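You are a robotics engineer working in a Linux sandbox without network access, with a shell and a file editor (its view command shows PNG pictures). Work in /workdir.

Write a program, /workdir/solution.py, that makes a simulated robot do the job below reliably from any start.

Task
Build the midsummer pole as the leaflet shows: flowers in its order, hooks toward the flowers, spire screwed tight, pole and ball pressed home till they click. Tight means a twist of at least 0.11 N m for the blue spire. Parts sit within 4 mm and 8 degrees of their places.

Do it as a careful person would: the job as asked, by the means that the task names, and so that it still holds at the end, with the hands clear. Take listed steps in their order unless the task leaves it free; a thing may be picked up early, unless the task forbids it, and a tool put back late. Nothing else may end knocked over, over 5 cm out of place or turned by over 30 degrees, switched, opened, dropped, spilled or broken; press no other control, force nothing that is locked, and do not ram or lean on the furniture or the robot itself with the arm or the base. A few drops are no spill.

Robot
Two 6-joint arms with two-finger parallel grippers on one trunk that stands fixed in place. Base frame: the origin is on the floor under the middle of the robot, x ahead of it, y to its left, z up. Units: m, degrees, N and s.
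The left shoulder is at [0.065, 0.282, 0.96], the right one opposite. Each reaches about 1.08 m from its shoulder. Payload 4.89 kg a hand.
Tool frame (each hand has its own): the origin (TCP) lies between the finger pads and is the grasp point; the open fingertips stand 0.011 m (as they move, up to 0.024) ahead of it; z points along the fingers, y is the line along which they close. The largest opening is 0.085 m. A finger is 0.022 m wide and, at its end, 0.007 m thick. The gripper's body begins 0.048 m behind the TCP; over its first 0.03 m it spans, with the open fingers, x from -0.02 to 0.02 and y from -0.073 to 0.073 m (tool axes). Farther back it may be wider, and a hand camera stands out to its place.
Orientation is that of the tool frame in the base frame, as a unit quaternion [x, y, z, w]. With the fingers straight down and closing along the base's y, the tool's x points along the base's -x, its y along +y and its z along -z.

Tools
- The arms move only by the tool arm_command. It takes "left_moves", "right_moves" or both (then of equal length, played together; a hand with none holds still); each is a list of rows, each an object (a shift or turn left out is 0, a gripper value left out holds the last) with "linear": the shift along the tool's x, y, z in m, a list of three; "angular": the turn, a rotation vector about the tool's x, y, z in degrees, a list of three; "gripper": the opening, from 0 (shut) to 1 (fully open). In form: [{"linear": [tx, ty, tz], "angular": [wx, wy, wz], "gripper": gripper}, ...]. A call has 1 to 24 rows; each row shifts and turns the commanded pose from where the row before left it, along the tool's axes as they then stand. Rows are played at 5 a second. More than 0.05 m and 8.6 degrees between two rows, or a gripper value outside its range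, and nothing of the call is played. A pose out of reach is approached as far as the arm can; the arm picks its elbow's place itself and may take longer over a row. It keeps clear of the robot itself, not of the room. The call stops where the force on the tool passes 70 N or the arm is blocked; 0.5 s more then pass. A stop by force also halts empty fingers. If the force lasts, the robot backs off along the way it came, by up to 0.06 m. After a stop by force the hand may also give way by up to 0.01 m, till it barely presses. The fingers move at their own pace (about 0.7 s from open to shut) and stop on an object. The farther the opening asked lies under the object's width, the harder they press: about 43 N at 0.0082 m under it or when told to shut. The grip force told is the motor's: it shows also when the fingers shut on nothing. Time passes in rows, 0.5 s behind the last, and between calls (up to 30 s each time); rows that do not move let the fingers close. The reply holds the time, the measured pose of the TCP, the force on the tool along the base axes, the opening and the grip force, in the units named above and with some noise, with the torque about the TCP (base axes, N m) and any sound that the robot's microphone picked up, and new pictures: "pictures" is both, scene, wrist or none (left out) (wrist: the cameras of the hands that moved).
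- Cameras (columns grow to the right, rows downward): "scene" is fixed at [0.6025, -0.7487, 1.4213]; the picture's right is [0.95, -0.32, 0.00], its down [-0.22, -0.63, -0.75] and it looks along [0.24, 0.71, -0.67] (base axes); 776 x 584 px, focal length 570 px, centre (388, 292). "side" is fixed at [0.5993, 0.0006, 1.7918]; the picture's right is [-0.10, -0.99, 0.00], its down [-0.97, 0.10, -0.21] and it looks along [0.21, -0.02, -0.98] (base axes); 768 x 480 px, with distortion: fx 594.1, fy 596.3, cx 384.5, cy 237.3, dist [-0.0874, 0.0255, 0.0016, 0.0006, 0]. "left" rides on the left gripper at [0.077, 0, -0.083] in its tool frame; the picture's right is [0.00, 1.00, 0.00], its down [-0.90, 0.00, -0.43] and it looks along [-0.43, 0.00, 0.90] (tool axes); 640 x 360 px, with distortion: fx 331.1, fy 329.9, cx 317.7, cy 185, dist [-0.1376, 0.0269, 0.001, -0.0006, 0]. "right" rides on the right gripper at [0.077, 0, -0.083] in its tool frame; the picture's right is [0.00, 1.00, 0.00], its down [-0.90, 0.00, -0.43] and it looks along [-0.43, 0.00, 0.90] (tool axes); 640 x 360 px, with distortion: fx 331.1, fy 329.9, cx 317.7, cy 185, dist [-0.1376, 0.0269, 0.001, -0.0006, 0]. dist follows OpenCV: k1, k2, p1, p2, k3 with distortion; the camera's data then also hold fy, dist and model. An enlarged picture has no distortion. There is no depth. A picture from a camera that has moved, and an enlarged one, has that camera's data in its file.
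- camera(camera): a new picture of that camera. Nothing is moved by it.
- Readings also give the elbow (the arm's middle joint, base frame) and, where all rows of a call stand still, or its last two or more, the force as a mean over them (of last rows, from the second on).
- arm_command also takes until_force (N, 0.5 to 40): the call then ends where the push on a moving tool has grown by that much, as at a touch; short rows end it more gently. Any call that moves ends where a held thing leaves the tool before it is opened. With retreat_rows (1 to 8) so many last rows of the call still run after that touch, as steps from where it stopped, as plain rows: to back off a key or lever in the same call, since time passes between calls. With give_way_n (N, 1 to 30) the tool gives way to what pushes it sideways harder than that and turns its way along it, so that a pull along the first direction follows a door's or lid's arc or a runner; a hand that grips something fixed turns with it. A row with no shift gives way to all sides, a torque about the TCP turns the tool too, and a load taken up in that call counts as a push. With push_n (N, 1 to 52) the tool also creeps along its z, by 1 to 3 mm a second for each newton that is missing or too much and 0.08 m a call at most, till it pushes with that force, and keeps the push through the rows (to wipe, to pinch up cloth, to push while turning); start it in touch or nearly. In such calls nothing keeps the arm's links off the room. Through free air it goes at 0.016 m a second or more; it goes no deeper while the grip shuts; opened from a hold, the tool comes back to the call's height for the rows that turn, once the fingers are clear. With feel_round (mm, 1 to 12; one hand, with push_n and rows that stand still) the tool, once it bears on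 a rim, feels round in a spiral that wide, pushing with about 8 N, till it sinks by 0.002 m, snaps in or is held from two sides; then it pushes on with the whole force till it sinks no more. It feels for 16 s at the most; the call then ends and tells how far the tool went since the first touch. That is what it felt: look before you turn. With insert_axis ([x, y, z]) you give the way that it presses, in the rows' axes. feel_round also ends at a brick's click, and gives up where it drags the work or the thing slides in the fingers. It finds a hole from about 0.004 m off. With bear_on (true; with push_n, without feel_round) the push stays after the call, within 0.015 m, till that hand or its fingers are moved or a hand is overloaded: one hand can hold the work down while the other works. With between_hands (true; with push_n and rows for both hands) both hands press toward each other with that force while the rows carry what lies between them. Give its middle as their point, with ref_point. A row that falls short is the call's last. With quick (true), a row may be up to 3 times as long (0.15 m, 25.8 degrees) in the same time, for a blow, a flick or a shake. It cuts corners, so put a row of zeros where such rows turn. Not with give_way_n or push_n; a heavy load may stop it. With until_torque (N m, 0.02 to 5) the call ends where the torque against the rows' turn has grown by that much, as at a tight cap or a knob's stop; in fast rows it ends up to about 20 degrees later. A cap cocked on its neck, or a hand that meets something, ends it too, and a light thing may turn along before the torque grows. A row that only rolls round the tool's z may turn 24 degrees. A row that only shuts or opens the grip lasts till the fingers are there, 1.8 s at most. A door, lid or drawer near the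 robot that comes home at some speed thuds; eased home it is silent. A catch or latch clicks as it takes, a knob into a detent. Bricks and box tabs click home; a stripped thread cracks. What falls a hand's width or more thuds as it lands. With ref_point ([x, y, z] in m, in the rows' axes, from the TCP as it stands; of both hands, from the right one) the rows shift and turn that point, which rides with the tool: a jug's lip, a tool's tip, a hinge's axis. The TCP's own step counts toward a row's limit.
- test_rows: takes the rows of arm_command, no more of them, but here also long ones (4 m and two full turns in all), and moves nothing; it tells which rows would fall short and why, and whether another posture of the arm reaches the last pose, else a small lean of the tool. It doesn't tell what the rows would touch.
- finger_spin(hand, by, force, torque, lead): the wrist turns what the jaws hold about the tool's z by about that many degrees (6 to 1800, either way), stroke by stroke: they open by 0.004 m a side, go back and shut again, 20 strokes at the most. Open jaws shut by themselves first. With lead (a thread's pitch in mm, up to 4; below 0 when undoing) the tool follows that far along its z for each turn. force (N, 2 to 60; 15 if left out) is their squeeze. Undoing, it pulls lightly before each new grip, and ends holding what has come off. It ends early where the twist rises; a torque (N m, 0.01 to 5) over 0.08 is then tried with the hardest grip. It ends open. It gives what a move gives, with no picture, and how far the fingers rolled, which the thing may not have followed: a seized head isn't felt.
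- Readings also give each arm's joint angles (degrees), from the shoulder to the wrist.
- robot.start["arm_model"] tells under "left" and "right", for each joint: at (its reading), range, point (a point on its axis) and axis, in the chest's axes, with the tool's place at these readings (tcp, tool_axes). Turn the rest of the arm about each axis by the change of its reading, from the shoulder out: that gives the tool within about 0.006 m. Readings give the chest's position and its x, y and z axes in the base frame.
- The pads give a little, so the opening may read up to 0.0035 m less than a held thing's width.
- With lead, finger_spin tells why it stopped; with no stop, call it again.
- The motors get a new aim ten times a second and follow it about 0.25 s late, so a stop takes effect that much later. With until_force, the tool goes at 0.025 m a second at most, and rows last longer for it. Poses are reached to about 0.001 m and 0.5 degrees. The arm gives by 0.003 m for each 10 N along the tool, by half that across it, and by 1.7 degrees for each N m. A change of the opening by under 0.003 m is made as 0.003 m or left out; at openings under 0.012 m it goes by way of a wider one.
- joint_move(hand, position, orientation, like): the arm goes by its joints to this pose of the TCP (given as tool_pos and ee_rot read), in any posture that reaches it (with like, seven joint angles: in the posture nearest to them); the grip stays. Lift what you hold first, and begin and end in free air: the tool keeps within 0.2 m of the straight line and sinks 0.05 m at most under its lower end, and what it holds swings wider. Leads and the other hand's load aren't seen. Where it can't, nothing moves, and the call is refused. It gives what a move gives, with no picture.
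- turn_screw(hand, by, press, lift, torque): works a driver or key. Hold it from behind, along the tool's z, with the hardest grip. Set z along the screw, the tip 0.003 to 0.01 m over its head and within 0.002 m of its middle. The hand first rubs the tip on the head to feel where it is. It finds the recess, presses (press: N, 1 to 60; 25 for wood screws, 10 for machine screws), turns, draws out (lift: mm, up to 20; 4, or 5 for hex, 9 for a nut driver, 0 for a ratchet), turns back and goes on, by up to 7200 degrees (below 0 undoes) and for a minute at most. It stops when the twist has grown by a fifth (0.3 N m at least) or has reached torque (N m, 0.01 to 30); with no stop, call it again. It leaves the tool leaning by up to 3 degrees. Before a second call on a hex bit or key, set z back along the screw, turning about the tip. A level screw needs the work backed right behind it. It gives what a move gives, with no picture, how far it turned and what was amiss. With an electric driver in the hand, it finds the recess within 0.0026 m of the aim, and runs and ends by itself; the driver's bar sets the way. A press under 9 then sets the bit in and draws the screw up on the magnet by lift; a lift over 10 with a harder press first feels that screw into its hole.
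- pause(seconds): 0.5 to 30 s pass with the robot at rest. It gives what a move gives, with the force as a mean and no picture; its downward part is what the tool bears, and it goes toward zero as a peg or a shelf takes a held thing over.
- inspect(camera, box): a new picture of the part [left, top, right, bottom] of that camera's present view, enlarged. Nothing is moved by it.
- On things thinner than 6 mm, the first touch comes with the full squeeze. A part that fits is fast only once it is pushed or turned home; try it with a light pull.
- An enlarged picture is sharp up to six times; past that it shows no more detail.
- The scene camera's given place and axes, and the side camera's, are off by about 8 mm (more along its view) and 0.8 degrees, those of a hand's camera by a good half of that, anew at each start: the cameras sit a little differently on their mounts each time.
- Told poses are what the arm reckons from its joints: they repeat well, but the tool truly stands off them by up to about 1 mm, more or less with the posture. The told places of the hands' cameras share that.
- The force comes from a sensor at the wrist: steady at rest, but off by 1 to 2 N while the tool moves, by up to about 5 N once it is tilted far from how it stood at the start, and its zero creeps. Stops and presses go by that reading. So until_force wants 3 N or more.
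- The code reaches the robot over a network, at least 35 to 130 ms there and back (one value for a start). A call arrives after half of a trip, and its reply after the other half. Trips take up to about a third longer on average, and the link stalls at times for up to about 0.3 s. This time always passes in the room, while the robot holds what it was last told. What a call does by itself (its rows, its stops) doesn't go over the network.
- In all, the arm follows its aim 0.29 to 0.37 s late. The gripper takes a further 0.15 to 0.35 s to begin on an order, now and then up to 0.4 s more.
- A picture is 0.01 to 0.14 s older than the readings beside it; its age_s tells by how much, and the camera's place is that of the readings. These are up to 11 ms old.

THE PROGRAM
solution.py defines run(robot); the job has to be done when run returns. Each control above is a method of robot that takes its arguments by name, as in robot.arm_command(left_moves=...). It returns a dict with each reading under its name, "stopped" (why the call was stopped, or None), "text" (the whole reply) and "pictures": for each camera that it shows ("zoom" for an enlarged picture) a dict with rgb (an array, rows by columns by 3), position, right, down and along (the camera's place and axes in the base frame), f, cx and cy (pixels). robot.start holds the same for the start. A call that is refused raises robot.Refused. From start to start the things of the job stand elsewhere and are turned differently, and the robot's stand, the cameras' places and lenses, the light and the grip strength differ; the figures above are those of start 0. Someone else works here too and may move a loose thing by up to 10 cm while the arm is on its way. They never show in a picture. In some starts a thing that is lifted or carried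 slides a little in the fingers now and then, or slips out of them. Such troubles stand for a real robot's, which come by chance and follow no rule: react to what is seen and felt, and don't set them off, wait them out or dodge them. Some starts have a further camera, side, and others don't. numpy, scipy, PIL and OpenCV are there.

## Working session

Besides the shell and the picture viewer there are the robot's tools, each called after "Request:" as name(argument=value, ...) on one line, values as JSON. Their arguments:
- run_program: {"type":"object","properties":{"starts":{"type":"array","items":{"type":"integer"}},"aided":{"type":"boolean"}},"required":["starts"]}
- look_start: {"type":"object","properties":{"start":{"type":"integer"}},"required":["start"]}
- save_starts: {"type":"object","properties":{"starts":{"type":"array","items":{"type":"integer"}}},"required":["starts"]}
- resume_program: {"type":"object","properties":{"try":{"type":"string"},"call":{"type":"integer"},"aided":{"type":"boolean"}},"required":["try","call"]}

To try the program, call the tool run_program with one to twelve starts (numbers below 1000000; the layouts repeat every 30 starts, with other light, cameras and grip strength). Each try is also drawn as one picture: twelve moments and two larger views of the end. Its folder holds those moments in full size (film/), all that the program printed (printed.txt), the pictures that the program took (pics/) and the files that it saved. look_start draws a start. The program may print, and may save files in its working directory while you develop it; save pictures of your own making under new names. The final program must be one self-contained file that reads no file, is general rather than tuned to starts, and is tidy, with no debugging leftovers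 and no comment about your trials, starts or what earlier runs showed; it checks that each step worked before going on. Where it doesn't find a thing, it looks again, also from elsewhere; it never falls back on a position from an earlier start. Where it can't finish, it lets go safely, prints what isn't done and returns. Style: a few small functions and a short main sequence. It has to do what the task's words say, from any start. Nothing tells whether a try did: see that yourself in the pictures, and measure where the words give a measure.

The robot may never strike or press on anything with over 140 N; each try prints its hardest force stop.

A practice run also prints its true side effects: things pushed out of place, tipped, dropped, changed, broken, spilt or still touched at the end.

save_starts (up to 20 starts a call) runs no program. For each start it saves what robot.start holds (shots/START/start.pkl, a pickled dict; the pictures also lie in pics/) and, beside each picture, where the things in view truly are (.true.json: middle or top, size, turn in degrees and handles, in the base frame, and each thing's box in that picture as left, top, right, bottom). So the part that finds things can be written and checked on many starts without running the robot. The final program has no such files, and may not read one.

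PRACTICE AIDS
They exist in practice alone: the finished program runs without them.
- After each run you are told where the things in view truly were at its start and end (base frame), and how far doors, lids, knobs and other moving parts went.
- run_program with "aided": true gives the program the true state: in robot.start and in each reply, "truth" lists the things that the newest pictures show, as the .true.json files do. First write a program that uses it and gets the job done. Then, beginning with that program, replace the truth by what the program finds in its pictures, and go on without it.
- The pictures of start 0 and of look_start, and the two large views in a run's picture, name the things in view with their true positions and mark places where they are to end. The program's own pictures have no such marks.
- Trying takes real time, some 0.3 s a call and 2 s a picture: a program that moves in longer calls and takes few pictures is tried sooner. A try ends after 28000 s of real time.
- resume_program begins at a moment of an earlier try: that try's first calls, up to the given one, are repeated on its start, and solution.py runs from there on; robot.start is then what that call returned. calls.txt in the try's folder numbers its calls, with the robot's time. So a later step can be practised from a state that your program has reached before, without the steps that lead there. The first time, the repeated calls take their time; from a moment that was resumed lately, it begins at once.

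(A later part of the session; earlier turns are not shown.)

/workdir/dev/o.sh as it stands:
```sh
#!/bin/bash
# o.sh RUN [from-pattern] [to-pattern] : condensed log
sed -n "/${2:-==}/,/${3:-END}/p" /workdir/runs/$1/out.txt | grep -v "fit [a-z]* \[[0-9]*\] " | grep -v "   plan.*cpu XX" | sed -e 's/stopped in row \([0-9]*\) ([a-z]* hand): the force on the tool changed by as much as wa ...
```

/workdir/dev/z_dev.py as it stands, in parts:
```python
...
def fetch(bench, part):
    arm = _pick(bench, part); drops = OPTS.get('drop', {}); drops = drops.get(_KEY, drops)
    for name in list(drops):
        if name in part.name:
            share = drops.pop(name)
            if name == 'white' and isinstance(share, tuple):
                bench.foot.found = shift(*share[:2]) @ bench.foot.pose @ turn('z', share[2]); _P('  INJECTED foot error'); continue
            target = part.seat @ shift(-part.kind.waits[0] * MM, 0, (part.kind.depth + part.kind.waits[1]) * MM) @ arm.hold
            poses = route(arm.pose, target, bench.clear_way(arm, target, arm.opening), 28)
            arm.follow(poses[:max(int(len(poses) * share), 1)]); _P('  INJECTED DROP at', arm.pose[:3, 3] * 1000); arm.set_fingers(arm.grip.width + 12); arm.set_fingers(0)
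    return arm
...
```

Request:
run_program(starts=[0,1,2,4,5,9,11,18,6,7,10,13])

```text
start 0: the program ran to its end; ended at 1029 s after 469 calls; force stops 0; side effects: none; picture: runs/027_start0/film.png
truly, at the start (base frame, m): pole foot middle [0.899, -0.052, 0.752], turned -86.0 degrees; long crossbar middle [0.721, -0.335, 0.747], turned -91.0 degrees; large wreath middle [0.704, 0.333, 0.771], turned -87.0 degrees; large wreath middle [0.708, 0.261, 0.771], turned -87.0 degrees; short crossbar middle [0.827, -0.269, 0.747], turned -92.0 degrees; small wreath middle [0.711, 0.189, 0.766], turned -87.0 degrees; small wreath middle [0.715, 0.117, 0.766], turned -87.0 degrees; pole sleeve middle [0.826, -0.376, 0.763], turned -108.0 degrees; white flower middle [0.82, 0.182, 0.775], turned -100.0 degrees; blue flower middle [0.892, 0.257, 0.775], turned -100.0 degrees; yellow flower middle [0.849, 0.353, 0.775], turned -100.0 degrees; pink flower middle [0.882, 0.2, 0.775], turned -100.0 degrees; red flower middle [0.83, 0.239, 0.775], turned -100.0 degrees; purple flower middle [0.84, 0.296, 0.775], turned -100.0 degrees; orange flower middle [0.902, 0.315, 0.775], turned -100.0 degrees; little birch middle [0.927, -0.262, 0.796], turned -86.0 degrees
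truly, at the end (base frame, m): pole foot middle [0.902, -0.052, 0.752], turned -89.0 degrees; long crossbar middle [0.907, -0.051, 0.915], turned -89.0 degrees; large wreath middle [0.898, -0.143, 0.899], turned -88.0 degrees; large wreath middle [0.896, 0.042, 0.898], turned -89.0 degrees; short crossbar middle [0.907, -0.051, 0.975], turned -90.0 degrees; small wreath middle [0.897, -0.093, 0.964], turned -90.0 degrees; small wreath middle [0.897, -0.009, 0.964], turned -90.0 degrees; pole sleeve middle [0.921, -0.051, 0.945], turned 146.0 degrees; white flower middle [0.854, 0.058, 0.775], turned -89.0 degrees; blue flower middle [0.856, 0.022, 0.775], turned -149.0 degrees; yellow flower middle [0.856, -0.015, 0.775], turned -149.0 degrees; pink flower middle [0.857, -0.052, 0.775], turned -149.0 degrees; red flower middle [0.857, -0.089, 0.775], turned -148.0 degrees; purple flower middle [0.858, -0.127, 0.775], turned -149.0 degrees; orange flower middle [0.858, -0.164, 0.775], turned -149.0 degrees; little birch middle [0.941, 0.054, 0.796], turned -69.0 degrees
Trouble: the sleeve is not in the hand.

start 1: the program ran to its end; ended at 989 s after 444 calls; force stops 0; side effects: none; picture: runs/027_start1/film.png
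truly, at the start (base frame, m): pole foot middle [0.868, -0.047, 0.752], turned -96.0 degrees; long crossbar middle [0.674, -0.311, 0.747], turned -91.0 degrees; large wreath middle [0.69, 0.354, 0.771], turned -94.0 degrees; large wreath middle [0.685, 0.282, 0.771], turned -94.0 degrees; short crossbar middle [0.832, -0.307, 0.747], turned -85.0 degrees; small wreath middle [0.681, 0.21, 0.766], turned -94.0 degrees; small wreath middle [0.676, 0.138, 0.766], turned -94.0 degrees; pole sleeve middle [0.771, -0.372, 0.763], turned -89.0 degrees; white flower middle [0.918, 0.17, 0.775], turned -71.0 degrees; blue flower middle [0.945, 0.272, 0.775], turned -71.0 degrees; yellow flower middle [0.861, 0.335, 0.775], turned -71.0 degrees; pink flower middle [0.964, 0.217, 0.775], turned -71.0 degrees; red flower middle [0.899, 0.225, 0.775], turned -71.0 degrees; purple flower middle [0.88, 0.28, 0.775], turned -71.0 degrees; orange flower middle [0.926, 0.326, 0.775], turned -71.0 degrees; little birch middle [0.94, -0.253, 0.796], turned -76.0 degrees
truly, at the end (base frame, m): pole foot middle [0.872, -0.049, 0.752], turned -97.0 degrees; long crossbar middle [0.877, -0.05, 0.915], turned -96.0 degrees; large wreath middle [0.877, 0.043, 0.898], turned -97.0 degrees; large wreath middle [0.858, -0.14, 0.898], turned -97.0 degrees; short crossbar middle [0.877, -0.049, 0.975], turned -97.0 degrees; small wreath middle [0.872, -0.006, 0.964], turned -96.0 degrees; small wreath middle [0.863, -0.09, 0.963], turned -97.0 degrees; pole sleeve middle [0.891, -0.051, 0.945], turned -79.0 degrees; white flower middle [0.839, 0.067, 0.775], turned -96.0 degrees; blue flower middle [0.87, 0.127, 0.749], turned 26.0 degrees; yellow flower middle [0.831, -0.006, 0.775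], turned -155.0 degrees; pink flower middle [0.827, -0.044, 0.775], turned -155.0 degrees; red flower middle [0.822, -0.08, 0.775], turned -156.0 degrees; purple flower middle [0.819, -0.117, 0.775], turned -156.0 degrees; orange flower middle [0.813, -0.154, 0.775], turned -156.0 degrees; little birch middle [0.925, 0.052, 0.796], turned -177.0 degrees
Trouble: the blue flower is not in the hand.
Trouble: there is no room to take the blue flower.
Trouble: there is no room to take the blue flower.
Trouble: there is no room to take the blue flower.
Trouble: there is no room to take the blue flower.
Trouble: the left birch is not in the hand.

start 2: the program ran to its end; ended at 1023 s after 466 calls; force stops 0; side effects: none; picture: runs/027_start2/film.png
truly, at the start (base frame, m): pole foot middle [0.862, -0.056, 0.752], turned -99.0 degrees; long crossbar middle [0.67, -0.333, 0.747], turned -81.0 degrees; large wreath middle [0.7, 0.373, 0.771], turned -99.0 degrees; large wreath middle [0.689, 0.302, 0.771], turned -99.0 degrees; short crossbar middle [0.843, -0.28, 0.747], turned -112.0 degrees; small wreath middle [0.678, 0.231, 0.766], turned -99.0 degrees; small wreath middle [0.667, 0.16, 0.766], turned -99.0 degrees; pole sleeve middle [0.801, -0.438, 0.763], turned -112.0 degrees; white flower middle [0.818, 0.191, 0.775], turned -93.0 degrees; blue flower middle [0.88, 0.275, 0.775], turned -93.0 degrees; yellow flower middle [0.826, 0.365, 0.775], turned -93.0 degrees; pink flower middle [0.877, 0.217, 0.775], turned -93.0 degrees; red flower middle [0.821, 0.249, 0.775], turned -93.0 degrees; purple flower middle [0.824, 0.307, 0.775], turned -93.0 degrees; orange flower middle [0.883, 0.333, 0.775], turned -93.0 degrees; little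 birch middle [0.96, -0.263, 0.796], turned -84.0 degrees
truly, at the end (base frame, m): pole foot middle [0.863, -0.054, 0.752], turned -99.0 degrees; long crossbar middle [0.868, -0.056, 0.915], turned -100.0 degrees; large wreath middle [0.875, 0.037, 0.899], turned -100.0 degrees; large wreath middle [0.843, -0.145, 0.898], turned -101.0 degrees; short crossbar middle [0.868, -0.055, 0.975], turned -101.0 degrees; small wreath middle [0.851, -0.094, 0.963], turned -102.0 degrees; small wreath middle [0.866, -0.012, 0.963], turned -101.0 degrees; pole sleeve middle [0.883, -0.057, 0.945], turned -103.0 degrees; white flower middle [0.835, 0.062, 0.775], turned -98.0 degrees; blue flower middle [0.829, 0.026, 0.775], turned -40.0 degrees; yellow flower middle [0.824, -0.011, 0.775], turned -159.0 degrees; pink flower middle [0.817, -0.047, 0.775], turned -158.0 degrees; red flower middle [0.812, -0.083, 0.775], turned -160.0 degrees; purple flower middle [0.806, -0.12, 0.775], turned -161.0 degrees; orange flower middle [0.799, -0.156, 0.775], turned -161.0 degrees; little birch middle [0.919, 0.043, 0.796], turned -63.0 degrees
Trouble: the long bar is not in the hand.

start 4: the program ran to its end; ended at 1129 s after 513 calls; force stops 0; side effects: none; picture: runs/027_start4/film.png
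truly, at the start (base frame, m): pole foot middle [0.858, -0.048, 0.752], turned -92.0 degrees; long crossbar middle [0.712, -0.299, 0.747], turned -92.0 degrees; large wreath middle [0.782, 0.374, 0.771], turned -94.0 degrees; large wreath middle [0.777, 0.302, 0.771], turned -94.0 degrees; short crossbar middle [0.796, -0.309, 0.747], turned -95.0 degrees; small wreath middle [0.773, 0.23, 0.766], turned -94.0 degrees; small wreath middle [0.768, 0.158, 0.766], turned -94.0 degrees; pole sleeve middle [0.81, -0.436, 0.763], turned -72.0 degrees; white flower middle [0.928, 0.164, 0.775], turned -96.0 degrees; blue flower middle [0.994, 0.245, 0.775], turned -96.0 degrees; yellow flower middle [0.945, 0.337, 0.775], turned -96.0 degrees; pink flower middle [0.988, 0.187, 0.775], turned -96.0 degrees; red flower middle [0.933, 0.222, 0.775], turned -96.0 degrees; purple flower middle [0.939, 0.279, 0.775], turned -96.0 degrees; orange flower middle [1.0, 0.302, 0.775], turned -96.0 degrees; little birch middle [0.914, -0.298, 0.796], turned -84.0 degrees
truly, at the end (base frame, m): pole foot middle [0.855, -0.047, 0.752], turned -97.0 degrees; long crossbar middle [0.859, -0.047, 0.915], turned -97.0 degrees; large wreath middle [0.838, -0.137, 0.898], turned -99.0 degrees; large wreath middle [0.861, 0.044, 0.898], turned -98.0 degrees; short crossbar middle [0.86, -0.047, 0.975], turned -98.0 degrees; small wreath middle [0.845, -0.087, 0.963], turned -99.0 degrees; small wreath middle [0.856, -0.004, 0.964], turned -98.0 degrees; pole sleeve middle [0.875, -0.049, 0.945], turned -59.0 degrees; white flower middle [0.823, 0.069, 0.775], turned -97.0 degrees; blue flower middle [0.818, 0.032, 0.775], turned -156.0 degrees; yellow flower middle [0.814, -0.005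, 0.775], turned -156.0 degrees; pink flower middle [0.809, -0.041, 0.775], turned -155.0 degrees; red flower middle [0.805, -0.077, 0.775], turned -156.0 degrees; purple flower middle [0.801, -0.114, 0.775], turned -157.0 degrees; orange flower middle [0.795, -0.151, 0.775], turned -157.0 degrees; little birch middle [0.907, 0.053, 0.796], turned -62.0 degrees
Trouble: the short bar is not in the hand.
Trouble: the spire is not in the hand.

start 5: the program ran to its end; ended at 1319 s after 621 calls; force stops 0; side effects: mp ball on the floor; picture: runs/027_start5/film.png
truly, at the start (base frame, m): pole foot middle [0.888, -0.05, 0.752], turned -101.0 degrees; long crossbar middle [0.7, -0.314, 0.747], turned -86.0 degrees; large wreath middle [0.744, 0.35, 0.771], turned -100.0 degrees; large wreath middle [0.732, 0.279, 0.771], turned -100.0 degrees; short crossbar middle [0.789, -0.297, 0.747], turned -93.0 degrees; small wreath middle [0.72, 0.208, 0.766], turned -100.0 degrees; small wreath middle [0.708, 0.137, 0.766], turned -100.0 degrees; pole sleeve middle [0.879, -0.451, 0.763], turned -114.0 degrees; white flower middle [0.87, 0.186, 0.775], turned -88.0 degrees; blue flower middle [0.924, 0.275, 0.775], turned -88.0 degrees; yellow flower middle [0.862, 0.36, 0.775], turned -88.0 degrees; pink flower middle [0.926, 0.217, 0.775], turned -88.0 degrees; red flower middle [0.867, 0.244, 0.775], turned -88.0 degrees; purple flower middle [0.864, 0.302, 0.775], turned -88.0 degrees; orange flower middle [0.921, 0.333, 0.775], turned -88.0 degrees; little birch middle [0.969, -0.261, 0.796], turned -70.0 degrees
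truly, at the end (base frame, m): pole foot middle [0.892, -0.051, 0.752], turned -104.0 degrees; long crossbar middle [0.897, -0.052, 0.915], turned -104.0 degrees; large wreath middle [0.866, -0.14, 0.898], turned -104.0 degrees; large wreath middle [0.91, 0.039, 0.898], turned -104.0 degrees; short crossbar middle [0.896, -0.051, 0.975], turned -104.0 degrees; small wreath middle [0.876, -0.09, 0.963], turned -103.0 degrees; small wreath middle [0.897, -0.008, 0.963], turned -106.0 degrees; pole sleeve middle [0.91, -0.055, 0.945], turned -84.0 degrees; white flower middle [0.874, 0.068, 0.775], turned -102.0 degrees; blue flower middle [0.864, 0.032, 0.775], turned -46.0 degrees; yellow flower middle [0.856, -0.004, 0.775], turned -164.0 degrees; pink flower middle [0.848, -0.04, 0.775], turned -164.0 degrees; red flower middle [0.839, -0.077, 0.775], turned -166.0 degrees; purple flower middle [0.83, -0.112, 0.775], turned -164.0 degrees; orange flower middle [0.821, -0.148, 0.775], turned -166.0 degrees; little birch middle [0.906, -0.163, 0.796], turned -68.0 degrees
Trouble: the short bar is not in its place.
Trouble: the ball is not in the hand.
Trouble: the ball is not found.
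Trouble: the ball is not found.
Trouble: the ball is not found.
Trouble: the ball is not found.

start 9: the program ran to its end; ended at 1152 s after 502 calls; force stops 0; side effects: none; picture: runs/027_start9/film.png
truly, at the start (base frame, m): pole foot middle [0.856, -0.053, 0.752], turned -95.0 degrees; long crossbar middle [0.689, -0.322, 0.747], turned -83.0 degrees; large wreath middle [0.659, 0.274, 0.771], turned -90.0 degrees; large wreath middle [0.659, 0.202, 0.771], turned -90.0 degrees; short crossbar middle [0.824, -0.285, 0.747], turned -73.0 degrees; small wreath middle [0.66, 0.13, 0.766], turned -90.0 degrees; small wreath middle [0.66, 0.058, 0.766], turned -90.0 degrees; pole sleeve middle [0.801, -0.426, 0.763], turned -94.0 degrees; white flower middle [0.892, 0.191, 0.775], turned -83.0 degrees; blue flower middle [0.938, 0.285, 0.775], turned -83.0 degrees; yellow flower middle [0.87, 0.364, 0.775], turned -83.0 degrees; pink flower middle [0.946, 0.227, 0.775], turned -83.0 degrees; red flower middle [0.885, 0.249, 0.775], turned -83.0 degrees; purple flower middle [0.877, 0.306, 0.775], turned -83.0 degrees; orange flower middle [0.931, 0.342, 0.775], turned -83.0 degrees; little birch middle [0.971, -0.254, 0.796], turned -98.0 degrees
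truly, at the end (base frame, m): pole foot middle [0.858, -0.048, 0.752], turned -110.0 degrees; long crossbar middle [0.862, -0.05, 0.915], turned -109.0 degrees; large wreath middle [0.823, -0.134, 0.898], turned -108.0 degrees; large wreath middle [0.882, 0.039, 0.898], turned -108.0 degrees; short crossbar middle [0.862, -0.05, 0.975], turned -110.0 degrees; small wreath middle [0.839, -0.086, 0.963], turned -110.0 degrees; small wreath middle [0.867, -0.007, 0.963], turned -109.0 degrees; pole sleeve middle [0.876, -0.055, 0.945], turned -82.0 degrees; white flower middle [0.852, 0.071, 0.775], turned -109.0 degrees; blue flower middle [0.838, 0.037, 0.775], turned -169.0 degrees; yellow flower middle [0.827, 0.002, 0.775], turned -170.0 degrees; pink flower middle [0.814, -0.032, 0.775], turned -169.0 degrees; red flower middle [0.801, -0.067, 0.775], turned -168.0 degrees; purple flower middle [0.79, -0.102, 0.775], turned -170.0 degrees; orange flower middle [0.776, -0.136, 0.775], turned -168.0 degrees; little birch middle [0.862, -0.165, 0.796], turned -99.0 degrees
Trouble: the long bar is not found.

start 11: the program ran to its end; ended at 1821 s after 866 calls; force stops 0; side effects: none; picture: runs/027_start11/film.png
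truly, at the start (base frame, m): pole foot middle [0.844, -0.045, 0.752], turned -95.0 degrees; long crossbar middle [0.713, -0.286, 0.747], turned -85.0 degrees; large wreath middle [0.721, 0.363, 0.771], turned -96.0 degrees; large wreath middle [0.713, 0.292, 0.771], turned -96.0 degrees; short crossbar middle [0.94, -0.312, 0.747], turned -96.0 degrees; small wreath middle [0.705, 0.22, 0.766], turned -96.0 degrees; small wreath middle [0.697, 0.149, 0.766], turned -96.0 degrees; pole sleeve middle [0.799, -0.34, 0.763], turned -70.0 degrees; white flower middle [0.912, 0.167, 0.775], turned -74.0 degrees; blue flower middle [0.943, 0.266, 0.775], turned -74.0 degrees; yellow flower middle [0.864, 0.334, 0.775], turned -74.0 degrees; pink flower middle [0.959, 0.21, 0.775], turned -74.0 degrees; red flower middle [0.896, 0.222, 0.775], turned -74.0 degrees; purple flower middle [0.88, 0.278, 0.775], turned -74.0 degrees; orange flower middle [0.928, 0.322, 0.775], turned -74.0 degrees; little birch middle [1.052, -0.164, 0.796], turned -88.0 degrees
truly, at the end (base frame, m): pole foot middle [0.86, -0.052, 0.752], turned -111.0 degrees; long crossbar middle [0.864, -0.056, 0.915], turned -103.0 degrees; large wreath middle [0.722, -0.122, 0.745], turned 95.0 degrees; large wreath middle [0.822, 0.203, 0.745], turned -85.0 degrees; short crossbar middle [0.865, -0.056, 0.975], turned -106.0 degrees; small wreath middle [0.864, -0.012, 0.964], turned -102.0 degrees; small wreath middle [0.707, 0.128, 0.772], turned -96.0 degrees; pole sleeve middle [0.878, -0.059, 0.945], turned -66.0 degrees; white flower middle [0.857, 0.068, 0.775], turned -110.0 degrees; blue flower middle [0.843, 0.033, 0.775], turned -168.0 degrees; yellow flower middle [0.832, -0.001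, 0.775], turned -168.0 degrees; pink flower middle [0.816, -0.037, 0.775], turned -170.0 degrees; red flower middle [0.804, -0.071, 0.775], turned -170.0 degrees; purple flower middle [0.791, -0.107, 0.775], turned -168.0 degrees; orange flower middle [0.779, -0.142, 0.775], turned -167.0 degrees; little birch middle [0.86, -0.165, 0.796], turned -105.0 degrees
Trouble: the long bar is not found.
Trouble: the spire is not where it was.
Trouble: the spire is not where it was.
Trouble: the spire is not where it was.
Trouble: the spire is not where it was.
Trouble: the spire is not where it was.
Trouble: the large left wreath is not in the hand.
Trouble: the long bar is not where it was.
Trouble: the long bar is not where it was.
Trouble: the long bar is not where it was.
Trouble: the long bar is not where it was.
Trouble: the long bar is not where it was.
Trouble: the long bar is not where it was.
Trouble: the long bar is not where it was.
Trouble: the long bar is not where it was.
Trouble: the long bar is not where it was.
Trouble: the short bar is not where it was.
Trouble: the short bar is not where it was.
Trouble: the small right wreath is not in the hand.
Trouble: the small right wreath is not found.
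Trouble: the small right wreath is not found.
Trouble: the small right wreath is not found.
Trouble: the small right wreath is not seen clearly.

start 18: the program ran to its end; ended at 80 s after 32 calls; force stops 0; side effects: mp white is still touched; picture: runs/027_start18/film.png
truly, at the start (base frame, m): pole foot middle [0.851, -0.05, 0.752], turned -86.0 degrees; long crossbar middle [0.702, -0.333, 0.747], turned -101.0 degrees; large wreath middle [0.67, 0.367, 0.771], turned -85.0 degrees; large wreath middle [0.676, 0.296, 0.771], turned -85.0 degrees; short crossbar middle [0.797, -0.287, 0.747], turned -94.0 degrees; small wreath middle [0.682, 0.224, 0.766], turned -85.0 degrees; small wreath middle [0.688, 0.152, 0.766], turned -85.0 degrees; pole sleeve middle [0.777, -0.436, 0.763], turned -89.0 degrees; white flower middle [0.853, 0.201, 0.775], turned -105.0 degrees; blue flower middle [0.931, 0.271, 0.775], turned -105.0 degrees; yellow flower middle [0.897, 0.37, 0.775], turned -105.0 degrees; pink flower middle [0.916, 0.215, 0.775], turned -105.0 degrees; red flower middle [0.868, 0.257, 0.775], turned -105.0 degrees; purple flower middle [0.882, 0.313, 0.775], turned -105.0 degrees; orange flower middle [0.946, 0.327, 0.775], turned -105.0 degrees; little birch middle [0.991, -0.283, 0.796], turned -115.0 degrees
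truly, at the end (base frame, m): pole foot middle [0.851, -0.05, 0.752], turned -86.0 degrees; long crossbar middle [0.702, -0.333, 0.747], turned -101.0 degrees; large wreath middle [0.67, 0.367, 0.771], turned -85.0 degrees; large wreath middle [0.676, 0.296, 0.771], turned -85.0 degrees; short crossbar middle [0.797, -0.287, 0.747], turned -94.0 degrees; small wreath middle [0.682, 0.224, 0.766], turned -85.0 degrees; small wreath middle [0.688, 0.152, 0.766], turned -85.0 degrees; pole sleeve middle [0.777, -0.436, 0.763], turned -89.0 degrees; white flower middle [0.853, 0.201, 0.82], turned -105.0 degrees; blue flower middle [0.931, 0.271, 0.775], turned -105.0 degrees; yellow flower middle [0.897, 0.37, 0.775], turned -105.0 degrees; pink flower middle [0.916, 0.215, 0.775], turned -105.0 degrees; red flower middle [0.868, 0.257, 0.775], turned -105.0 degrees; purple flower middle [0.882, 0.313, 0.775], turned -105.0 degrees; orange flower middle [0.946, 0.327, 0.775], turned -105.0 degrees; little birch middle [0.991, -0.283, 0.796], turned -115.0 degrees
, part)
    ~~~~~^^^^^^^^^^^^^
  File "solution.py", line 1091, in mount
    arm = next((arm for arm in bench.arms if arm.part), None) or fetch(bench, part)
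                                                                 ~~~~~^^^^^^^^^^^^^
  File "solution.py", line 1236, in fetch
    if name in part.name:
       ^^^^^^^^^^^^^^^^^
TypeError: 'in <string>' requires string as left operand, not int

start 6: the program ran to its end; ended at 83 s after 32 calls; force stops 0; side effects: mp white is still touched; picture: runs/027_start6/film.png
truly, at the start (base frame, m): pole foot middle [0.845, -0.072, 0.752], turned -89.0 degrees; long crossbar middle [0.698, -0.339, 0.747], turned -81.0 degrees; large wreath middle [0.667, 0.341, 0.771], turned -77.0 degrees; large wreath middle [0.683, 0.271, 0.771], turned -77.0 degrees; short crossbar middle [0.858, -0.311, 0.747], turned -85.0 degrees; small wreath middle [0.699, 0.201, 0.766], turned -77.0 degrees; small wreath middle [0.714, 0.13, 0.766], turned -77.0 degrees; pole sleeve middle [0.797, -0.435, 0.763], turned -111.0 degrees; white flower middle [0.852, 0.157, 0.775], turned -88.0 degrees; blue flower middle [0.906, 0.247, 0.775], turned -88.0 degrees; yellow flower middle [0.845, 0.331, 0.775], turned -88.0 degrees; pink flower middle [0.909, 0.189, 0.775], turned -88.0 degrees; red flower middle [0.849, 0.215, 0.775], turned -88.0 degrees; purple flower middle [0.847, 0.273, 0.775], turned -88.0 degrees; orange flower middle [0.904, 0.305, 0.775], turned -88.0 degrees; little birch middle [0.952, -0.302, 0.796], turned -87.0 degrees
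truly, at the end (base frame, m): pole foot middle [0.845, -0.072, 0.752], turned -89.0 degrees; long crossbar middle [0.698, -0.339, 0.747], turned -81.0 degrees; large wreath middle [0.667, 0.341, 0.771], turned -77.0 degrees; large wreath middle [0.683, 0.271, 0.771], turned -77.0 degrees; short crossbar middle [0.858, -0.311, 0.747], turned -85.0 degrees; small wreath middle [0.699, 0.201, 0.766], turned -77.0 degrees; small wreath middle [0.714, 0.13, 0.766], turned -77.0 degrees; pole sleeve middle [0.797, -0.435, 0.763], turned -111.0 degrees; white flower middle [0.852, 0.158, 0.82], turned -88.0 degrees; blue flower middle [0.906, 0.247, 0.775], turned -88.0 degrees; yellow flower middle [0.845, 0.331, 0.775], turned -88.0 degrees; pink flower middle [0.909, 0.189, 0.775], turned -88.0 degrees; red flower middle [0.849, 0.215, 0.775], turned -88.0 degrees; purple flower middle [0.847, 0.273, 0.775], turned -88.0 degrees; orange flower middle [0.904, 0.305, 0.775], turned -88.0 degrees; little birch middle [0.952, -0.302, 0.796], turned -87.0 degrees
, part)
    ~~~~~^^^^^^^^^^^^^
  File "solution.py", line 1091, in mount
    arm = next((arm for arm in bench.arms if arm.part), None) or fetch(bench, part)
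                                                                 ~~~~~^^^^^^^^^^^^^
  File "solution.py", line 1236, in fetch
    if name in part.name:
       ^^^^^^^^^^^^^^^^^
TypeError: 'in <string>' requires string as left operand, not int

start 7: the program ran to its end; ended at 82 s after 32 calls; force stops 0; side effects: mp white is still touched; picture: runs/027_start7/film.png
truly, at the start (base frame, m): pole foot middle [0.866, -0.047, 0.752], turned -75.0 degrees; long crossbar middle [0.738, -0.378, 0.747], turned -84.0 degrees; large wreath middle [0.717, 0.362, 0.771], turned -83.0 degrees; large wreath middle [0.726, 0.29, 0.771], turned -83.0 degrees; short crossbar middle [0.832, -0.31, 0.747], turned -102.0 degrees; small wreath middle [0.734, 0.219, 0.766], turned -83.0 degrees; small wreath middle [0.743, 0.148, 0.766], turned -83.0 degrees; pole sleeve middle [0.832, -0.426, 0.763], turned -128.0 degrees; white flower middle [0.832, 0.21, 0.775], turned -106.0 degrees; blue flower middle [0.912, 0.278, 0.775], turned -106.0 degrees; yellow flower middle [0.879, 0.378, 0.775], turned -106.0 degrees; pink flower middle [0.896, 0.222, 0.775], turned -106.0 degrees; red flower middle [0.848, 0.266, 0.775], turned -106.0 degrees; purple flower middle [0.863, 0.322, 0.775], turned -106.0 degrees; orange flower middle [0.927, 0.334, 0.775], turned -106.0 degrees; little birch middle [0.983, -0.283, 0.796], turned -91.0 degrees
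truly, at the end (base frame, m): pole foot middle [0.866, -0.047, 0.752], turned -75.0 degrees; long crossbar middle [0.738, -0.378, 0.747], turned -84.0 degrees; large wreath middle [0.717, 0.362, 0.771], turned -83.0 degrees; large wreath middle [0.726, 0.29, 0.771], turned -83.0 degrees; short crossbar middle [0.832, -0.31, 0.747], turned -102.0 degrees; small wreath middle [0.734, 0.219, 0.766], turned -83.0 degrees; small wreath middle [0.743, 0.148, 0.766], turned -83.0 degrees; pole sleeve middle [0.832, -0.426, 0.763], turned -128.0 degrees; white flower middle [0.832, 0.21, 0.82], turned -106.0 degrees; blue flower middle [0.912, 0.278, 0.775], turned -106.0 degrees; yellow flower middle [0.879, 0.378, 0.775], turned -106.0 degrees; pink flower middle [0.896, 0.222, 0.775], turned -106.0 degrees; red flower middle [0.848, 0.266, 0.775], turned -106.0 degrees; purple flower middle [0.863, 0.322, 0.775], turned -106.0 degrees; orange flower middle [0.927, 0.334, 0.775], turned -106.0 degrees; little birch middle [0.983, -0.283, 0.796], turned -91.0 degrees
, part)
    ~~~~~^^^^^^^^^^^^^
  File "solution.py", line 1091, in mount
    arm = next((arm for arm in bench.arms if arm.part), None) or fetch(bench, part)
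                                                                 ~~~~~^^^^^^^^^^^^^
  File "solution.py", line 1236, in fetch
    if name in part.name:
       ^^^^^^^^^^^^^^^^^
TypeError: 'in <string>' requires string as left operand, not int

start 10: the program ran to its end; ended at 82 s after 32 calls; force stops 0; side effects: mp white is still touched; picture: runs/027_start10/film.png
truly, at the start (base frame, m): pole foot middle [0.883, -0.071, 0.752], turned -91.0 degrees; long crossbar middle [0.723, -0.321, 0.747], turned -93.0 degrees; large wreath middle [0.74, 0.409, 0.771], turned -86.0 degrees; large wreath middle [0.745, 0.337, 0.771], turned -86.0 degrees; short crossbar middle [0.815, -0.278, 0.747], turned -91.0 degrees; small wreath middle [0.75, 0.266, 0.766], turned -86.0 degrees; small wreath middle [0.755, 0.194, 0.766], turned -86.0 degrees; pole sleeve middle [0.828, -0.401, 0.763], turned -63.0 degrees; white flower middle [0.904, 0.141, 0.775], turned -77.0 degrees; blue flower middle [0.94, 0.239, 0.775], turned -77.0 degrees; yellow flower middle [0.864, 0.311, 0.775], turned -77.0 degrees; pink flower middle [0.954, 0.183, 0.775], turned -77.0 degrees; red flower middle [0.891, 0.198, 0.775], turned -77.0 degrees; purple flower middle [0.877, 0.254, 0.775], turned -77.0 degrees; orange flower middle [0.927, 0.296, 0.775], turned -77.0 degrees; little birch middle [0.93, -0.28, 0.796], turned -70.0 degrees
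truly, at the end (base frame, m): pole foot middle [0.883, -0.071, 0.752], turned -91.0 degrees; long crossbar middle [0.723, -0.321, 0.747], turned -93.0 degrees; large wreath middle [0.74, 0.409, 0.771], turned -86.0 degrees; large wreath middle [0.745, 0.337, 0.771], turned -86.0 degrees; short crossbar middle [0.815, -0.278, 0.747], turned -91.0 degrees; small wreath middle [0.75, 0.266, 0.766], turned -86.0 degrees; small wreath middle [0.755, 0.194, 0.766], turned -86.0 degrees; pole sleeve middle [0.828, -0.401, 0.763], turned -63.0 degrees; white flower middle [0.903, 0.142, 0.82], turned -77.0 degrees; blue flower middle [0.94, 0.239, 0.775], turned -77.0 degrees; yellow flower middle [0.864, 0.311, 0.775], turned -77.0 degrees; pink flower middle [0.954, 0.183, 0.775], turned -77.0 degrees; red flower middle [0.891, 0.198, 0.775], turned -77.0 degrees; purple flower middle [0.877, 0.254, 0.775], turned -77.0 degrees; orange flower middle [0.927, 0.296, 0.775], turned -77.0 degrees; little birch middle [0.93, -0.28, 0.796], turned -70.0 degrees
, part)
    ~~~~~^^^^^^^^^^^^^
  File "solution.py", line 1091, in mount
    arm = next((arm for arm in bench.arms if arm.part), None) or fetch(bench, part)
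                                                                 ~~~~~^^^^^^^^^^^^^
  File "solution.py", line 1236, in fetch
    if name in part.name:
       ^^^^^^^^^^^^^^^^^
TypeError: 'in <string>' requires string as left operand, not int

start 13: the program ran to its end; ended at 82 s after 32 calls; force stops 0; side effects: mp white is still touched; picture: runs/027_start13/film.png
truly, at the start (base frame, m): pole foot middle [0.865, -0.068, 0.752], turned -89.0 degrees; long crossbar middle [0.704, -0.329, 0.747], turned -66.0 degrees; large wreath middle [0.681, 0.325, 0.771], turned -78.0 degrees; large wreath middle [0.695, 0.254, 0.771], turned -78.0 degrees; short crossbar middle [0.826, -0.278, 0.747], turned -96.0 degrees; small wreath middle [0.71, 0.183, 0.766], turned -78.0 degrees; small wreath middle [0.724, 0.113, 0.766], turned -78.0 degrees; pole sleeve middle [0.868, -0.441, 0.763], turned -81.0 degrees; white flower middle [0.852, 0.215, 0.775], turned -119.0 degrees; blue flower middle [0.945, 0.262, 0.775], turned -119.0 degrees; yellow flower middle [0.937, 0.366, 0.775], turned -119.0 degrees; pink flower middle [0.917, 0.212, 0.775], turned -119.0 degrees; red flower middle [0.88, 0.265, 0.775], turned -119.0 degrees; purple flower middle [0.909, 0.316, 0.775], turned -119.0 degrees; orange flower middle [0.973, 0.313, 0.775], turned -119.0 degrees; little birch middle [0.949, -0.287, 0.796], turned -84.0 degrees
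truly, at the end (base frame, m): pole foot middle [0.865, -0.068, 0.752], turned -89.0 degrees; long crossbar middle [0.704, -0.329, 0.747], turned -66.0 degrees; large wreath middle [0.681, 0.325, 0.771], turned -78.0 degrees; large wreath middle [0.695, 0.254, 0.771], turned -78.0 degrees; short crossbar middle [0.826, -0.278, 0.747], turned -96.0 degrees; small wreath middle [0.71, 0.183, 0.766], turned -78.0 degrees; small wreath middle [0.724, 0.113, 0.766], turned -78.0 degrees; pole sleeve middle [0.868, -0.441, 0.763], turned -81.0 degrees; white flower middle [0.852, 0.214, 0.82], turned -119.0 degrees; blue flower middle [0.945, 0.262, 0.775], turned -119.0 degrees; yellow flower middle [0.937, 0.366, 0.775], turned -119.0 degrees; pink flower middle [0.917, 0.212, 0.775], turned -119.0 degrees; red flower middle [0.88, 0.265, 0.775], turned -119.0 degrees; purple flower middle [0.909, 0.316, 0.775], turned -119.0 degrees; orange flower middle [0.973, 0.313, 0.775], turned -119.0 degrees; little birch middle [0.949, -0.287, 0.796], turned -84.0 degrees
, part)
    ~~~~~^^^^^^^^^^^^^
  File "solution.py", line 1091, in mount
    arm = next((arm for arm in bench.arms if arm.part), None) or fetch(bench, part)
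                                                                 ~~~~~^^^^^^^^^^^^^
  File "solution.py", line 1236, in fetch
    if name in part.name:
       ^^^^^^^^^^^^^^^^^
TypeError: 'in <string>' requires string as left operand, not int
```

```bash
cd /workdir; sed -i "s/drops = drops.get(_KEY, drops)/drops = drops.get(_KEY, {})/" dev/z_dev.py; dev/o.sh 027_start9 "== spire" "== ball" | cut -c1-170 | grep -v "set_fingers<screw" | tail -75
```

```text
 342 t=765.4 r screw<mount n=23 p=[ 870.9 -60.4 1010.8] F=[ 2.8 -0.9 1.1] Tz=-0.03 o=26.9 STOP7: the torque grew by the amount asked
 343 t=766.5 r set_fingers<let_go n=1 p=[ 871. -60.5 1010.8] F=[ 1.9 -1.4 1.2] Tz=0.17 o=37.4
 344 t=768.1 r let_go<mount n=4 p=[ 849.3 -85.2 1061.4] F=[ 1.9 -1.3 1.1] Tz=0.17 o=37.4
 345 t=771.7 r travel<look n=14 p=[ 580.2 -360. 1060.2] F=[ 0.7 -1. 1.5] Tz=0.08 o=37.4
 346 t=775.7 l travel<look n=16 p=[ 755.1 -22.9 1056.2] F=[0.4 0.2 0.1] Tz=0.01 o=35.5
 348 t=779.9 l travel<look n=16 p=[ 579.6 359.6 1060.1] F=[ 0.9 -0.3 0.3] Tz=0.01 o=35.5
 349 t=783.0 r travel<look n=12 p=[ 757.1 -87.7 1055.4] F=[ 0. -1.3 1.3] Tz=0.06 o=37.4
 rest [347, 350] [-1.5 -3.1 -0. ] [ 0. 0. -0.9] 0.12 [36 54]
 rest [347, 350] [-1.6 0.4 -0. ] [ -0. 0. -15.3] 0.77 [209 196]
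 plan right c10 w22/36 70/45^ > 85/45^ cpu 0.0
 351 t=789.2 r travel<approach n=24 p=[ 839.2 -135.4 1016.8] F=[ 3.9 -0.8 -0.1] Tz=0.34 o=37.4
 352 t=791.0 r travel<approach n=5 p=[ 843.7 -137.4 975.3] F=[ 3.7 -1.2 0.4] Tz=0.37 o=37.4
 rest [353] [-3.8 1.7 0. ] [0. 0. 2.4] 0.22 [61]
 find long bar
 354 t=793.4 l travel<look n=7 p=[ 733.8 334.8 1049.5] F=[0.6 0.1 0. ] Tz=0.01 o=35.5
 356 t=796.3 l travel<look n=10 p=[ 820.2 229.8 1043.5] F=[0.4 0.3 0.4] Tz=0.02 o=35.5
 358 t=798.5 l travel<look n=6 p=[ 723.1 159. 1079.7] F=[0.2 0.7 0.1] Tz=0.03 o=35.5
 360 t=804.4 r travel<look n=24 p=[ 755.2 -365.9 1035.8] F=[ 0.6 -0.2 0.1] Tz=0.01 o=37.4
 361 t=807.2 r travel<look n=10 p=[ 735.2 -415.7 1048.5] F=[ 0.8 -0.4 0.7] Tz=0.02 o=37.4
 363 t=810.2 r travel<look n=10 p=[ 820.5 -312. 1045.1] F=[-0.1 -0.6 1.3] Tz=0.03 o=37.4
 365 t=812.3 r travel<look n=6 p=[ 724.3 -240.5 1080.1] F=[ 0.9 0. -0.3] Tz=0.0 o=37.4
 stock rack [909.4 282.9 740. ] 8 [94, 53, 38, 37]
 stock rack [ 960.3 -332.8 740. ] 172 [80, 37, 36, 36]
 stock rack [658.8 167.3 740. ] 0 [65, 37, 34, 28]
 stock long bar NO [17, 16, 14, 13]
 stock ball [745.8 25.1 740. ] -0 [92]
 stock large left wreath [658.2 275.1 746. ] 1 [91, 91, 73, 69]
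 stock large right wreath [658.8 202.9 746. ] -180 [91, 91, 73, 69]
 stock small left wreath [659.5 131.4 746. ] -179 [93, 92, 83, 80]
 stock small right wreath [659.9 59.1 746. ] -0 [93, 92, 83, 80]
 search [355, 357, 359, 362, 364, 366] cpu 20 [790.9 -52.6 770.5] up-0.12 0.46| [790.1 -54.9 770.2] up0.10 0.45| [791.9 -60.5 765. ] up-1.00 0.35| [811.7 -6.2 765.2] up-1
 367 t=842.8 l travel<look n=14 p=[749.9 4. 887.9] F=[ 0.3 0.1 -0.1] Tz=-0.02 o=35.5
 369 t=846.6 l travel<look n=14 p=[755.2 -53.3 961.7] F=[0.5 0.5 0. ] Tz=0.02 o=35.5
 371 t=849.4 r travel<look n=9 p=[ 580.1 -360.1 1059.4] F=[ 0.9 -0.7 1.8] Tz=0.06 o=37.4
 372 t=852.4 l travel<look n=11 p=[748.9 -95.5 892. ] F=[0.8 0.7 1. ] Tz=0.05 o=35.5
 search [368, 370, 373] cpu 3 [790.2 -50.4 771.1] up0.13 0.30| [790.1 -51.4 769.9] up-0.12 0.28| [790.6 -57.5 765.1] up-0.95 0.26| [790.6 -57.5 765.3] up-0.95 0.25| [788.
 374 t=860.6 l travel<look n=22 p=[617. 178.7 893. ] F=[0.6 0.2 0.3] Tz=-0.03 o=35.5
 376 t=864.4 l travel<look n=14 p=[642.9 121.1 910.6] F=[ 0. 0.5 -0.1] Tz=0.02 o=35.5
 378 t=867.6 l travel<look n=11 p=[615.8 78.5 897.4] F=[0.8 0.2 0.8] Tz=0.06 o=35.5
 search [375, 377, 379] cpu 3 [658. 122.1 771.8] up0.16 0.20| [657.7 153. 772.2] up0.15 0.19| [657.9 122.3 771.5] up-0.15 0.18| [658.7 152.9 770.2] up-0.11 0.17| [663.9 1
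 380 t=875.8 l travel<look n=22 p=[772. 58.9 885.3] F=[-0.2 0. 0.3] Tz=0.0 o=35.5
 382 t=879.6 l travel<look n=14 p=[777.3 0.7 959.5] F=[0.6 0.1 0.1] Tz=0.02 o=35.5
 384 t=882.8 l travel<look n=11 p=[743.2 -67.2 936.1] F=[0.9 0.3 0.9] Tz=0.08 o=35.5
 search [381, 383, 385] cpu 3 [806.7 -6. 771.9] up-0.07 0.34| [806.5 -6.2 772.1] up0.10 0.33| [812.7 2.9 765.4] up-1.00 0.26| [810.9 4. 771. ] up1.00 0.24| [813. 2.5 764.
 386 t=888.8 l travel<look n=10 p=[ 674.4 30.9 1079.7] F=[ 1. -0.1 0.3] Tz=0.01 o=35.5
 388 t=892.8 l travel<look n=15 p=[ 740.1 437.6 1037.1] F=[ 0.7 -0.6 0.2] Tz=0.03 o=35.5
 390 t=896.2 l travel<look n=12 p=[ 811.3 163.7 1022. ] F=[ 0.5 0.5 -0.3] Tz=-0.02 o=35.5
 392 t=899.2 r travel<look n=10 p=[ 673.7 -113.7 1080.1] F=[ 1.2 0.2 -0.1] Tz=0.01 o=37.4
 394 t=903.1 r travel<look n=15 p=[ 741.8 -519.4 1037.7] F=[ 0.8 -0.3 1.5] Tz=0.02 o=37.4
 396 t=906.5 r travel<look n=12 p=[ 814.8 -243.9 1024. ] F=[ 1.8 -1. 0.4] Tz=0.07 o=37.4
 stock rack [909.7 282.9 740. ] 8 [70, 46, 30, 7]
 stock rack [ 960.5 -332.6 740. ] 172 [69, 26, 20, 18]
 stock rack [659.2 167.3 740. ] 0 [76, 33, 32, 19]
 stock long bar NO [18, 16, 15, 15]
 stock ball [745.8 25.3 740. ] 0 [91]
 stock large left wreath [659.4 203. 746. ] 180 [85, 80, 47, 44]
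 stock large right wreath [658.9 274.8 746. ] 0 [85, 80, 47, 44]
 stock small left wreath [660.1 58.7 746. ] -0 [82, 81, 70, 67]
 stock small right wreath [659.7 130.9 746. ] 180 [82, 81, 70, 67]
 search [387, 389, 391, 393, 395, 397] cpu 21 [791.5 -52.2 769.9] up-0.21 0.35| [805.9 -7.4 773.5] up-0.21 0.33| [792.9 -57. 761.1] up-1.00 0.33| [790.8 -52.5 770.5] up0.
 398 t=937.4 l travel<look n=9 p=[751. 4.2 886.9] F=[0.5 0.2 0.5] Tz=-0.03 o=35.5
 400 t=941.2 l travel<look n=14 p=[756.2 -53.1 960.7] F=[-0.1 0.4 0.2] Tz=0.03 o=35.5
 402 t=944.6 r travel<look n=12 p=[ 580.3 -360.4 1061.8] F=[ 0.7 -1.1 1.8] Tz=0.07 o=37.4
 403 t=947.6 l travel<look n=11 p=[750. -94.3 892.3] F=[ 0.3 -0.1 0.8] Tz=0.07 o=35.5
 search [399, 401, 404] cpu 3 [790.2 -50.4 770.8] up0.12 0.30| [790.4 -51.2 769.6] up-0.13 0.27| [790.4 -57.5 765.2] up-0.95 0.26| [790.4 -57.6 765.6] up-0.94 0.25| [788.
 405 t=956.1 l travel<look n=22 p=[765.5 50.1 889.6] F=[ 0.3 -0.3 -0.2] Tz=-0.01 o=35.5
 407 t=959.9 l travel<look n=14 p=[770.6 -9.2 964.4] F=[ 0. 0.3 -0.1] Tz=0.02 o=35.5
 409 t=963.0 l travel<look n=11 p=[737.1 -77.3 941.4] F=[0.9 0.5 0.7] Tz=0.06 o=35.5
 search [406, 408, 410] cpu 3 [795. -40.8 769.6] up-0.09 0.34| [806.8 -6.3 770.7] up-0.07 0.34| [806.6 -6.6 771.1] up0.10 0.33| [795.3 -39.3 769.9] up0.06 0.33| [817. 21.
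 411 t=971.8 l travel<look n=22 p=[861.2 52.2 909.6] F=[ 0.5 0.2 -0.1] Tz=-0.03 o=35.5
 413 t=975.5 l travel<look n=13 p=[800. -40.8 898.8] F=[ 0.5 -0.3 0.1] Tz=0.05 o=35.5
 415 t=981.3 l travel<look n=22 p=[842.7 -81.3 874.5] F=[-1.1 1.2 2.5] Tz=0.0 o=35.9 left hand out of reach, approached as far as the arm can: row 21 (row 21: joint 3 at 
 search [412, 414, 416] cpu 3 [919. -39.6 762.1] up-0.87 0.23| [940.1 -31.2 744.4] up-1.00 0.20| [919.3 -42.1 759.8] up-0.92 0.19| [946.7 -30.6 738.6] up0.13 0.19| [941. 
! mishap: the long bar is not found
== ball after call 416 t=981.3
```

```bash
cd /workdir; cat dev/ends.py; python dev/ends.py 027; grep -h "straight \|INJECT\|found \|mishap" runs/027_start{0,1,2,4,5,9}/out.txt | cut -c1-150
```

```text
import sys,glob,re
for d in sorted(glob.glob(f'/workdir/runs/{sys.argv[1]}_start*'),key=lambda d:int(d.split('start')[1])):
    L=open(d+'/out.txt').read().split('\n'); s=[l for l in L if ' screw' in l and ' n=1' in l and re.search(r'n=1[0-9]',l)]
    print(d.split('/')[-1],len(s),'strokes;',' '.join((re.search(r'row (\d+)',l)[1] if 'stopped' in l else '-')+':'+re.search(r'Tz=(\S+)',l)[1] for l in s[-5:]), '| stops', sum('stopped' in l for l in s))
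027_start0 16 strokes; -:-0.02 -:0.04 -:0.01 -:-0.03 -:0.01 | stops 0
027_start1 3 strokes; -:-0.08 -:-0.08 -:-0.08 | stops 0
027_start2 15 strokes; -:0.06 -:0.03 -:0.06 -:0.04 -:0.06 | stops 0
027_start4 17 strokes; -:0.07 -:0.11 -:0.12 -:0.08 -:0.13 | stops 0
027_start5 15 strokes; -:-0.09 -:-0.08 -:-0.08 -:-0.07 -:-0.09 | stops 0
027_start6 0 strokes;  | stops 0
027_start7 0 strokes;  | stops 0
027_start9 17 strokes; -:0.16 -:0.19 -:0.18 -:0.19 -:0.18 | stops 0
027_start10 0 strokes;  | stops 0
027_start11 1 strokes; -:0.01 | stops 0
027_start13 0 strokes;  | stops 0
027_start18 0 strokes;  | stops 0
  INJECTED DROP at [ 863.5 -213.9  983.2]
! mishap: the sleeve is not in the hand
  found sleeve [ 871.3 -211.3  763. ] axis [-0.0, -0.0, 1.0]
  straight long bar -0.3 foot 1.1 [922.3 -51.4]
  straight short bar -1.4 foot 1.1 [922.5 -51.4]
  INJECTED DROP at [ 884.3  155.4 1033.7]
! mishap: the blue flower is not in the hand
  found blue flower [881.9 108.3 754.5] axis [0.51, -0.83, 0.23]
! mishap: there is no room to take the blue flower
! mishap: there is no room to take the blue flower
! mishap: there is no room to take the blue flower
! mishap: there is no room to take the blue flower
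! mishap: the blue flower could not be mounted
  INJECTED DROP at [ 927.4 -165.6  899.7]
! mishap: the left birch is not in the hand
  found left birch [ 787.2 -352.1  755.2] axis [0.93, 0.37, -0.01]
  found right birch [ 957.9 -325.4  814. ] axis [0.0, -0.0, 1.0]
  straight long bar 0.5 foot -6.4 [892.5 -50.6]
  straight short bar -0.4 foot -6.4 [892.9 -50.6]
  INJECTED DROP at [ 741.1 -270.3  885. ]
! mishap: the long bar is not in the hand
  found long bar [ 740.6 -240.7  747. ] axis [-0.0, -0.0, 1.0]
  straight long bar -0.5 foot -9.2 [883.1 -56.9]
  straight short bar -1.5 foot -9.2 [883.3 -57. ]
  found short bar [ 749. -306.  747.] axis [-0.0, 0.0, 1.0]
  INJECTED DROP at [ 766.3 -280.6  922.8]
! mishap: the short bar is not in the hand
  found short bar [ 767.3 -265.1  747. ] axis [-0.0, 0.0, 1.0]
  INJECTED DROP at [683.5 -90.  921.8]
! mishap: the spire is not in the hand
  found spire [691.7 -89.9 750. ] axis [0.0, -0.0, 1.0]
  straight long bar -0.3 foot -6.7 [874.1 -48.8]
  straight short bar -1.0 foot -6.8 [874.3 -48.8]
  INJECTED foot error
  found sleeve [ 880.  -449.9  763. ] axis [-0.0, -0.0, 1.0]
! mishap: the short bar is not in its place
  straight long bar -0.2 foot -13.5 [912.6 -55. ]
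  straight short bar 0.7 foot -13.5 [913.1 -55.1]
  INJECTED DROP at [794.8  -6.1 964.2]
! mishap: the ball is not in the hand
! mishap: the ball is not found
! mishap: the ball is not found
! mishap: the ball is not found
! mishap: the ball is not found
! mishap: the ball could not be mounted
  INJECTED DROP at [ 923.4 -331.6  881.7]
! mishap: the long bar is not found
```

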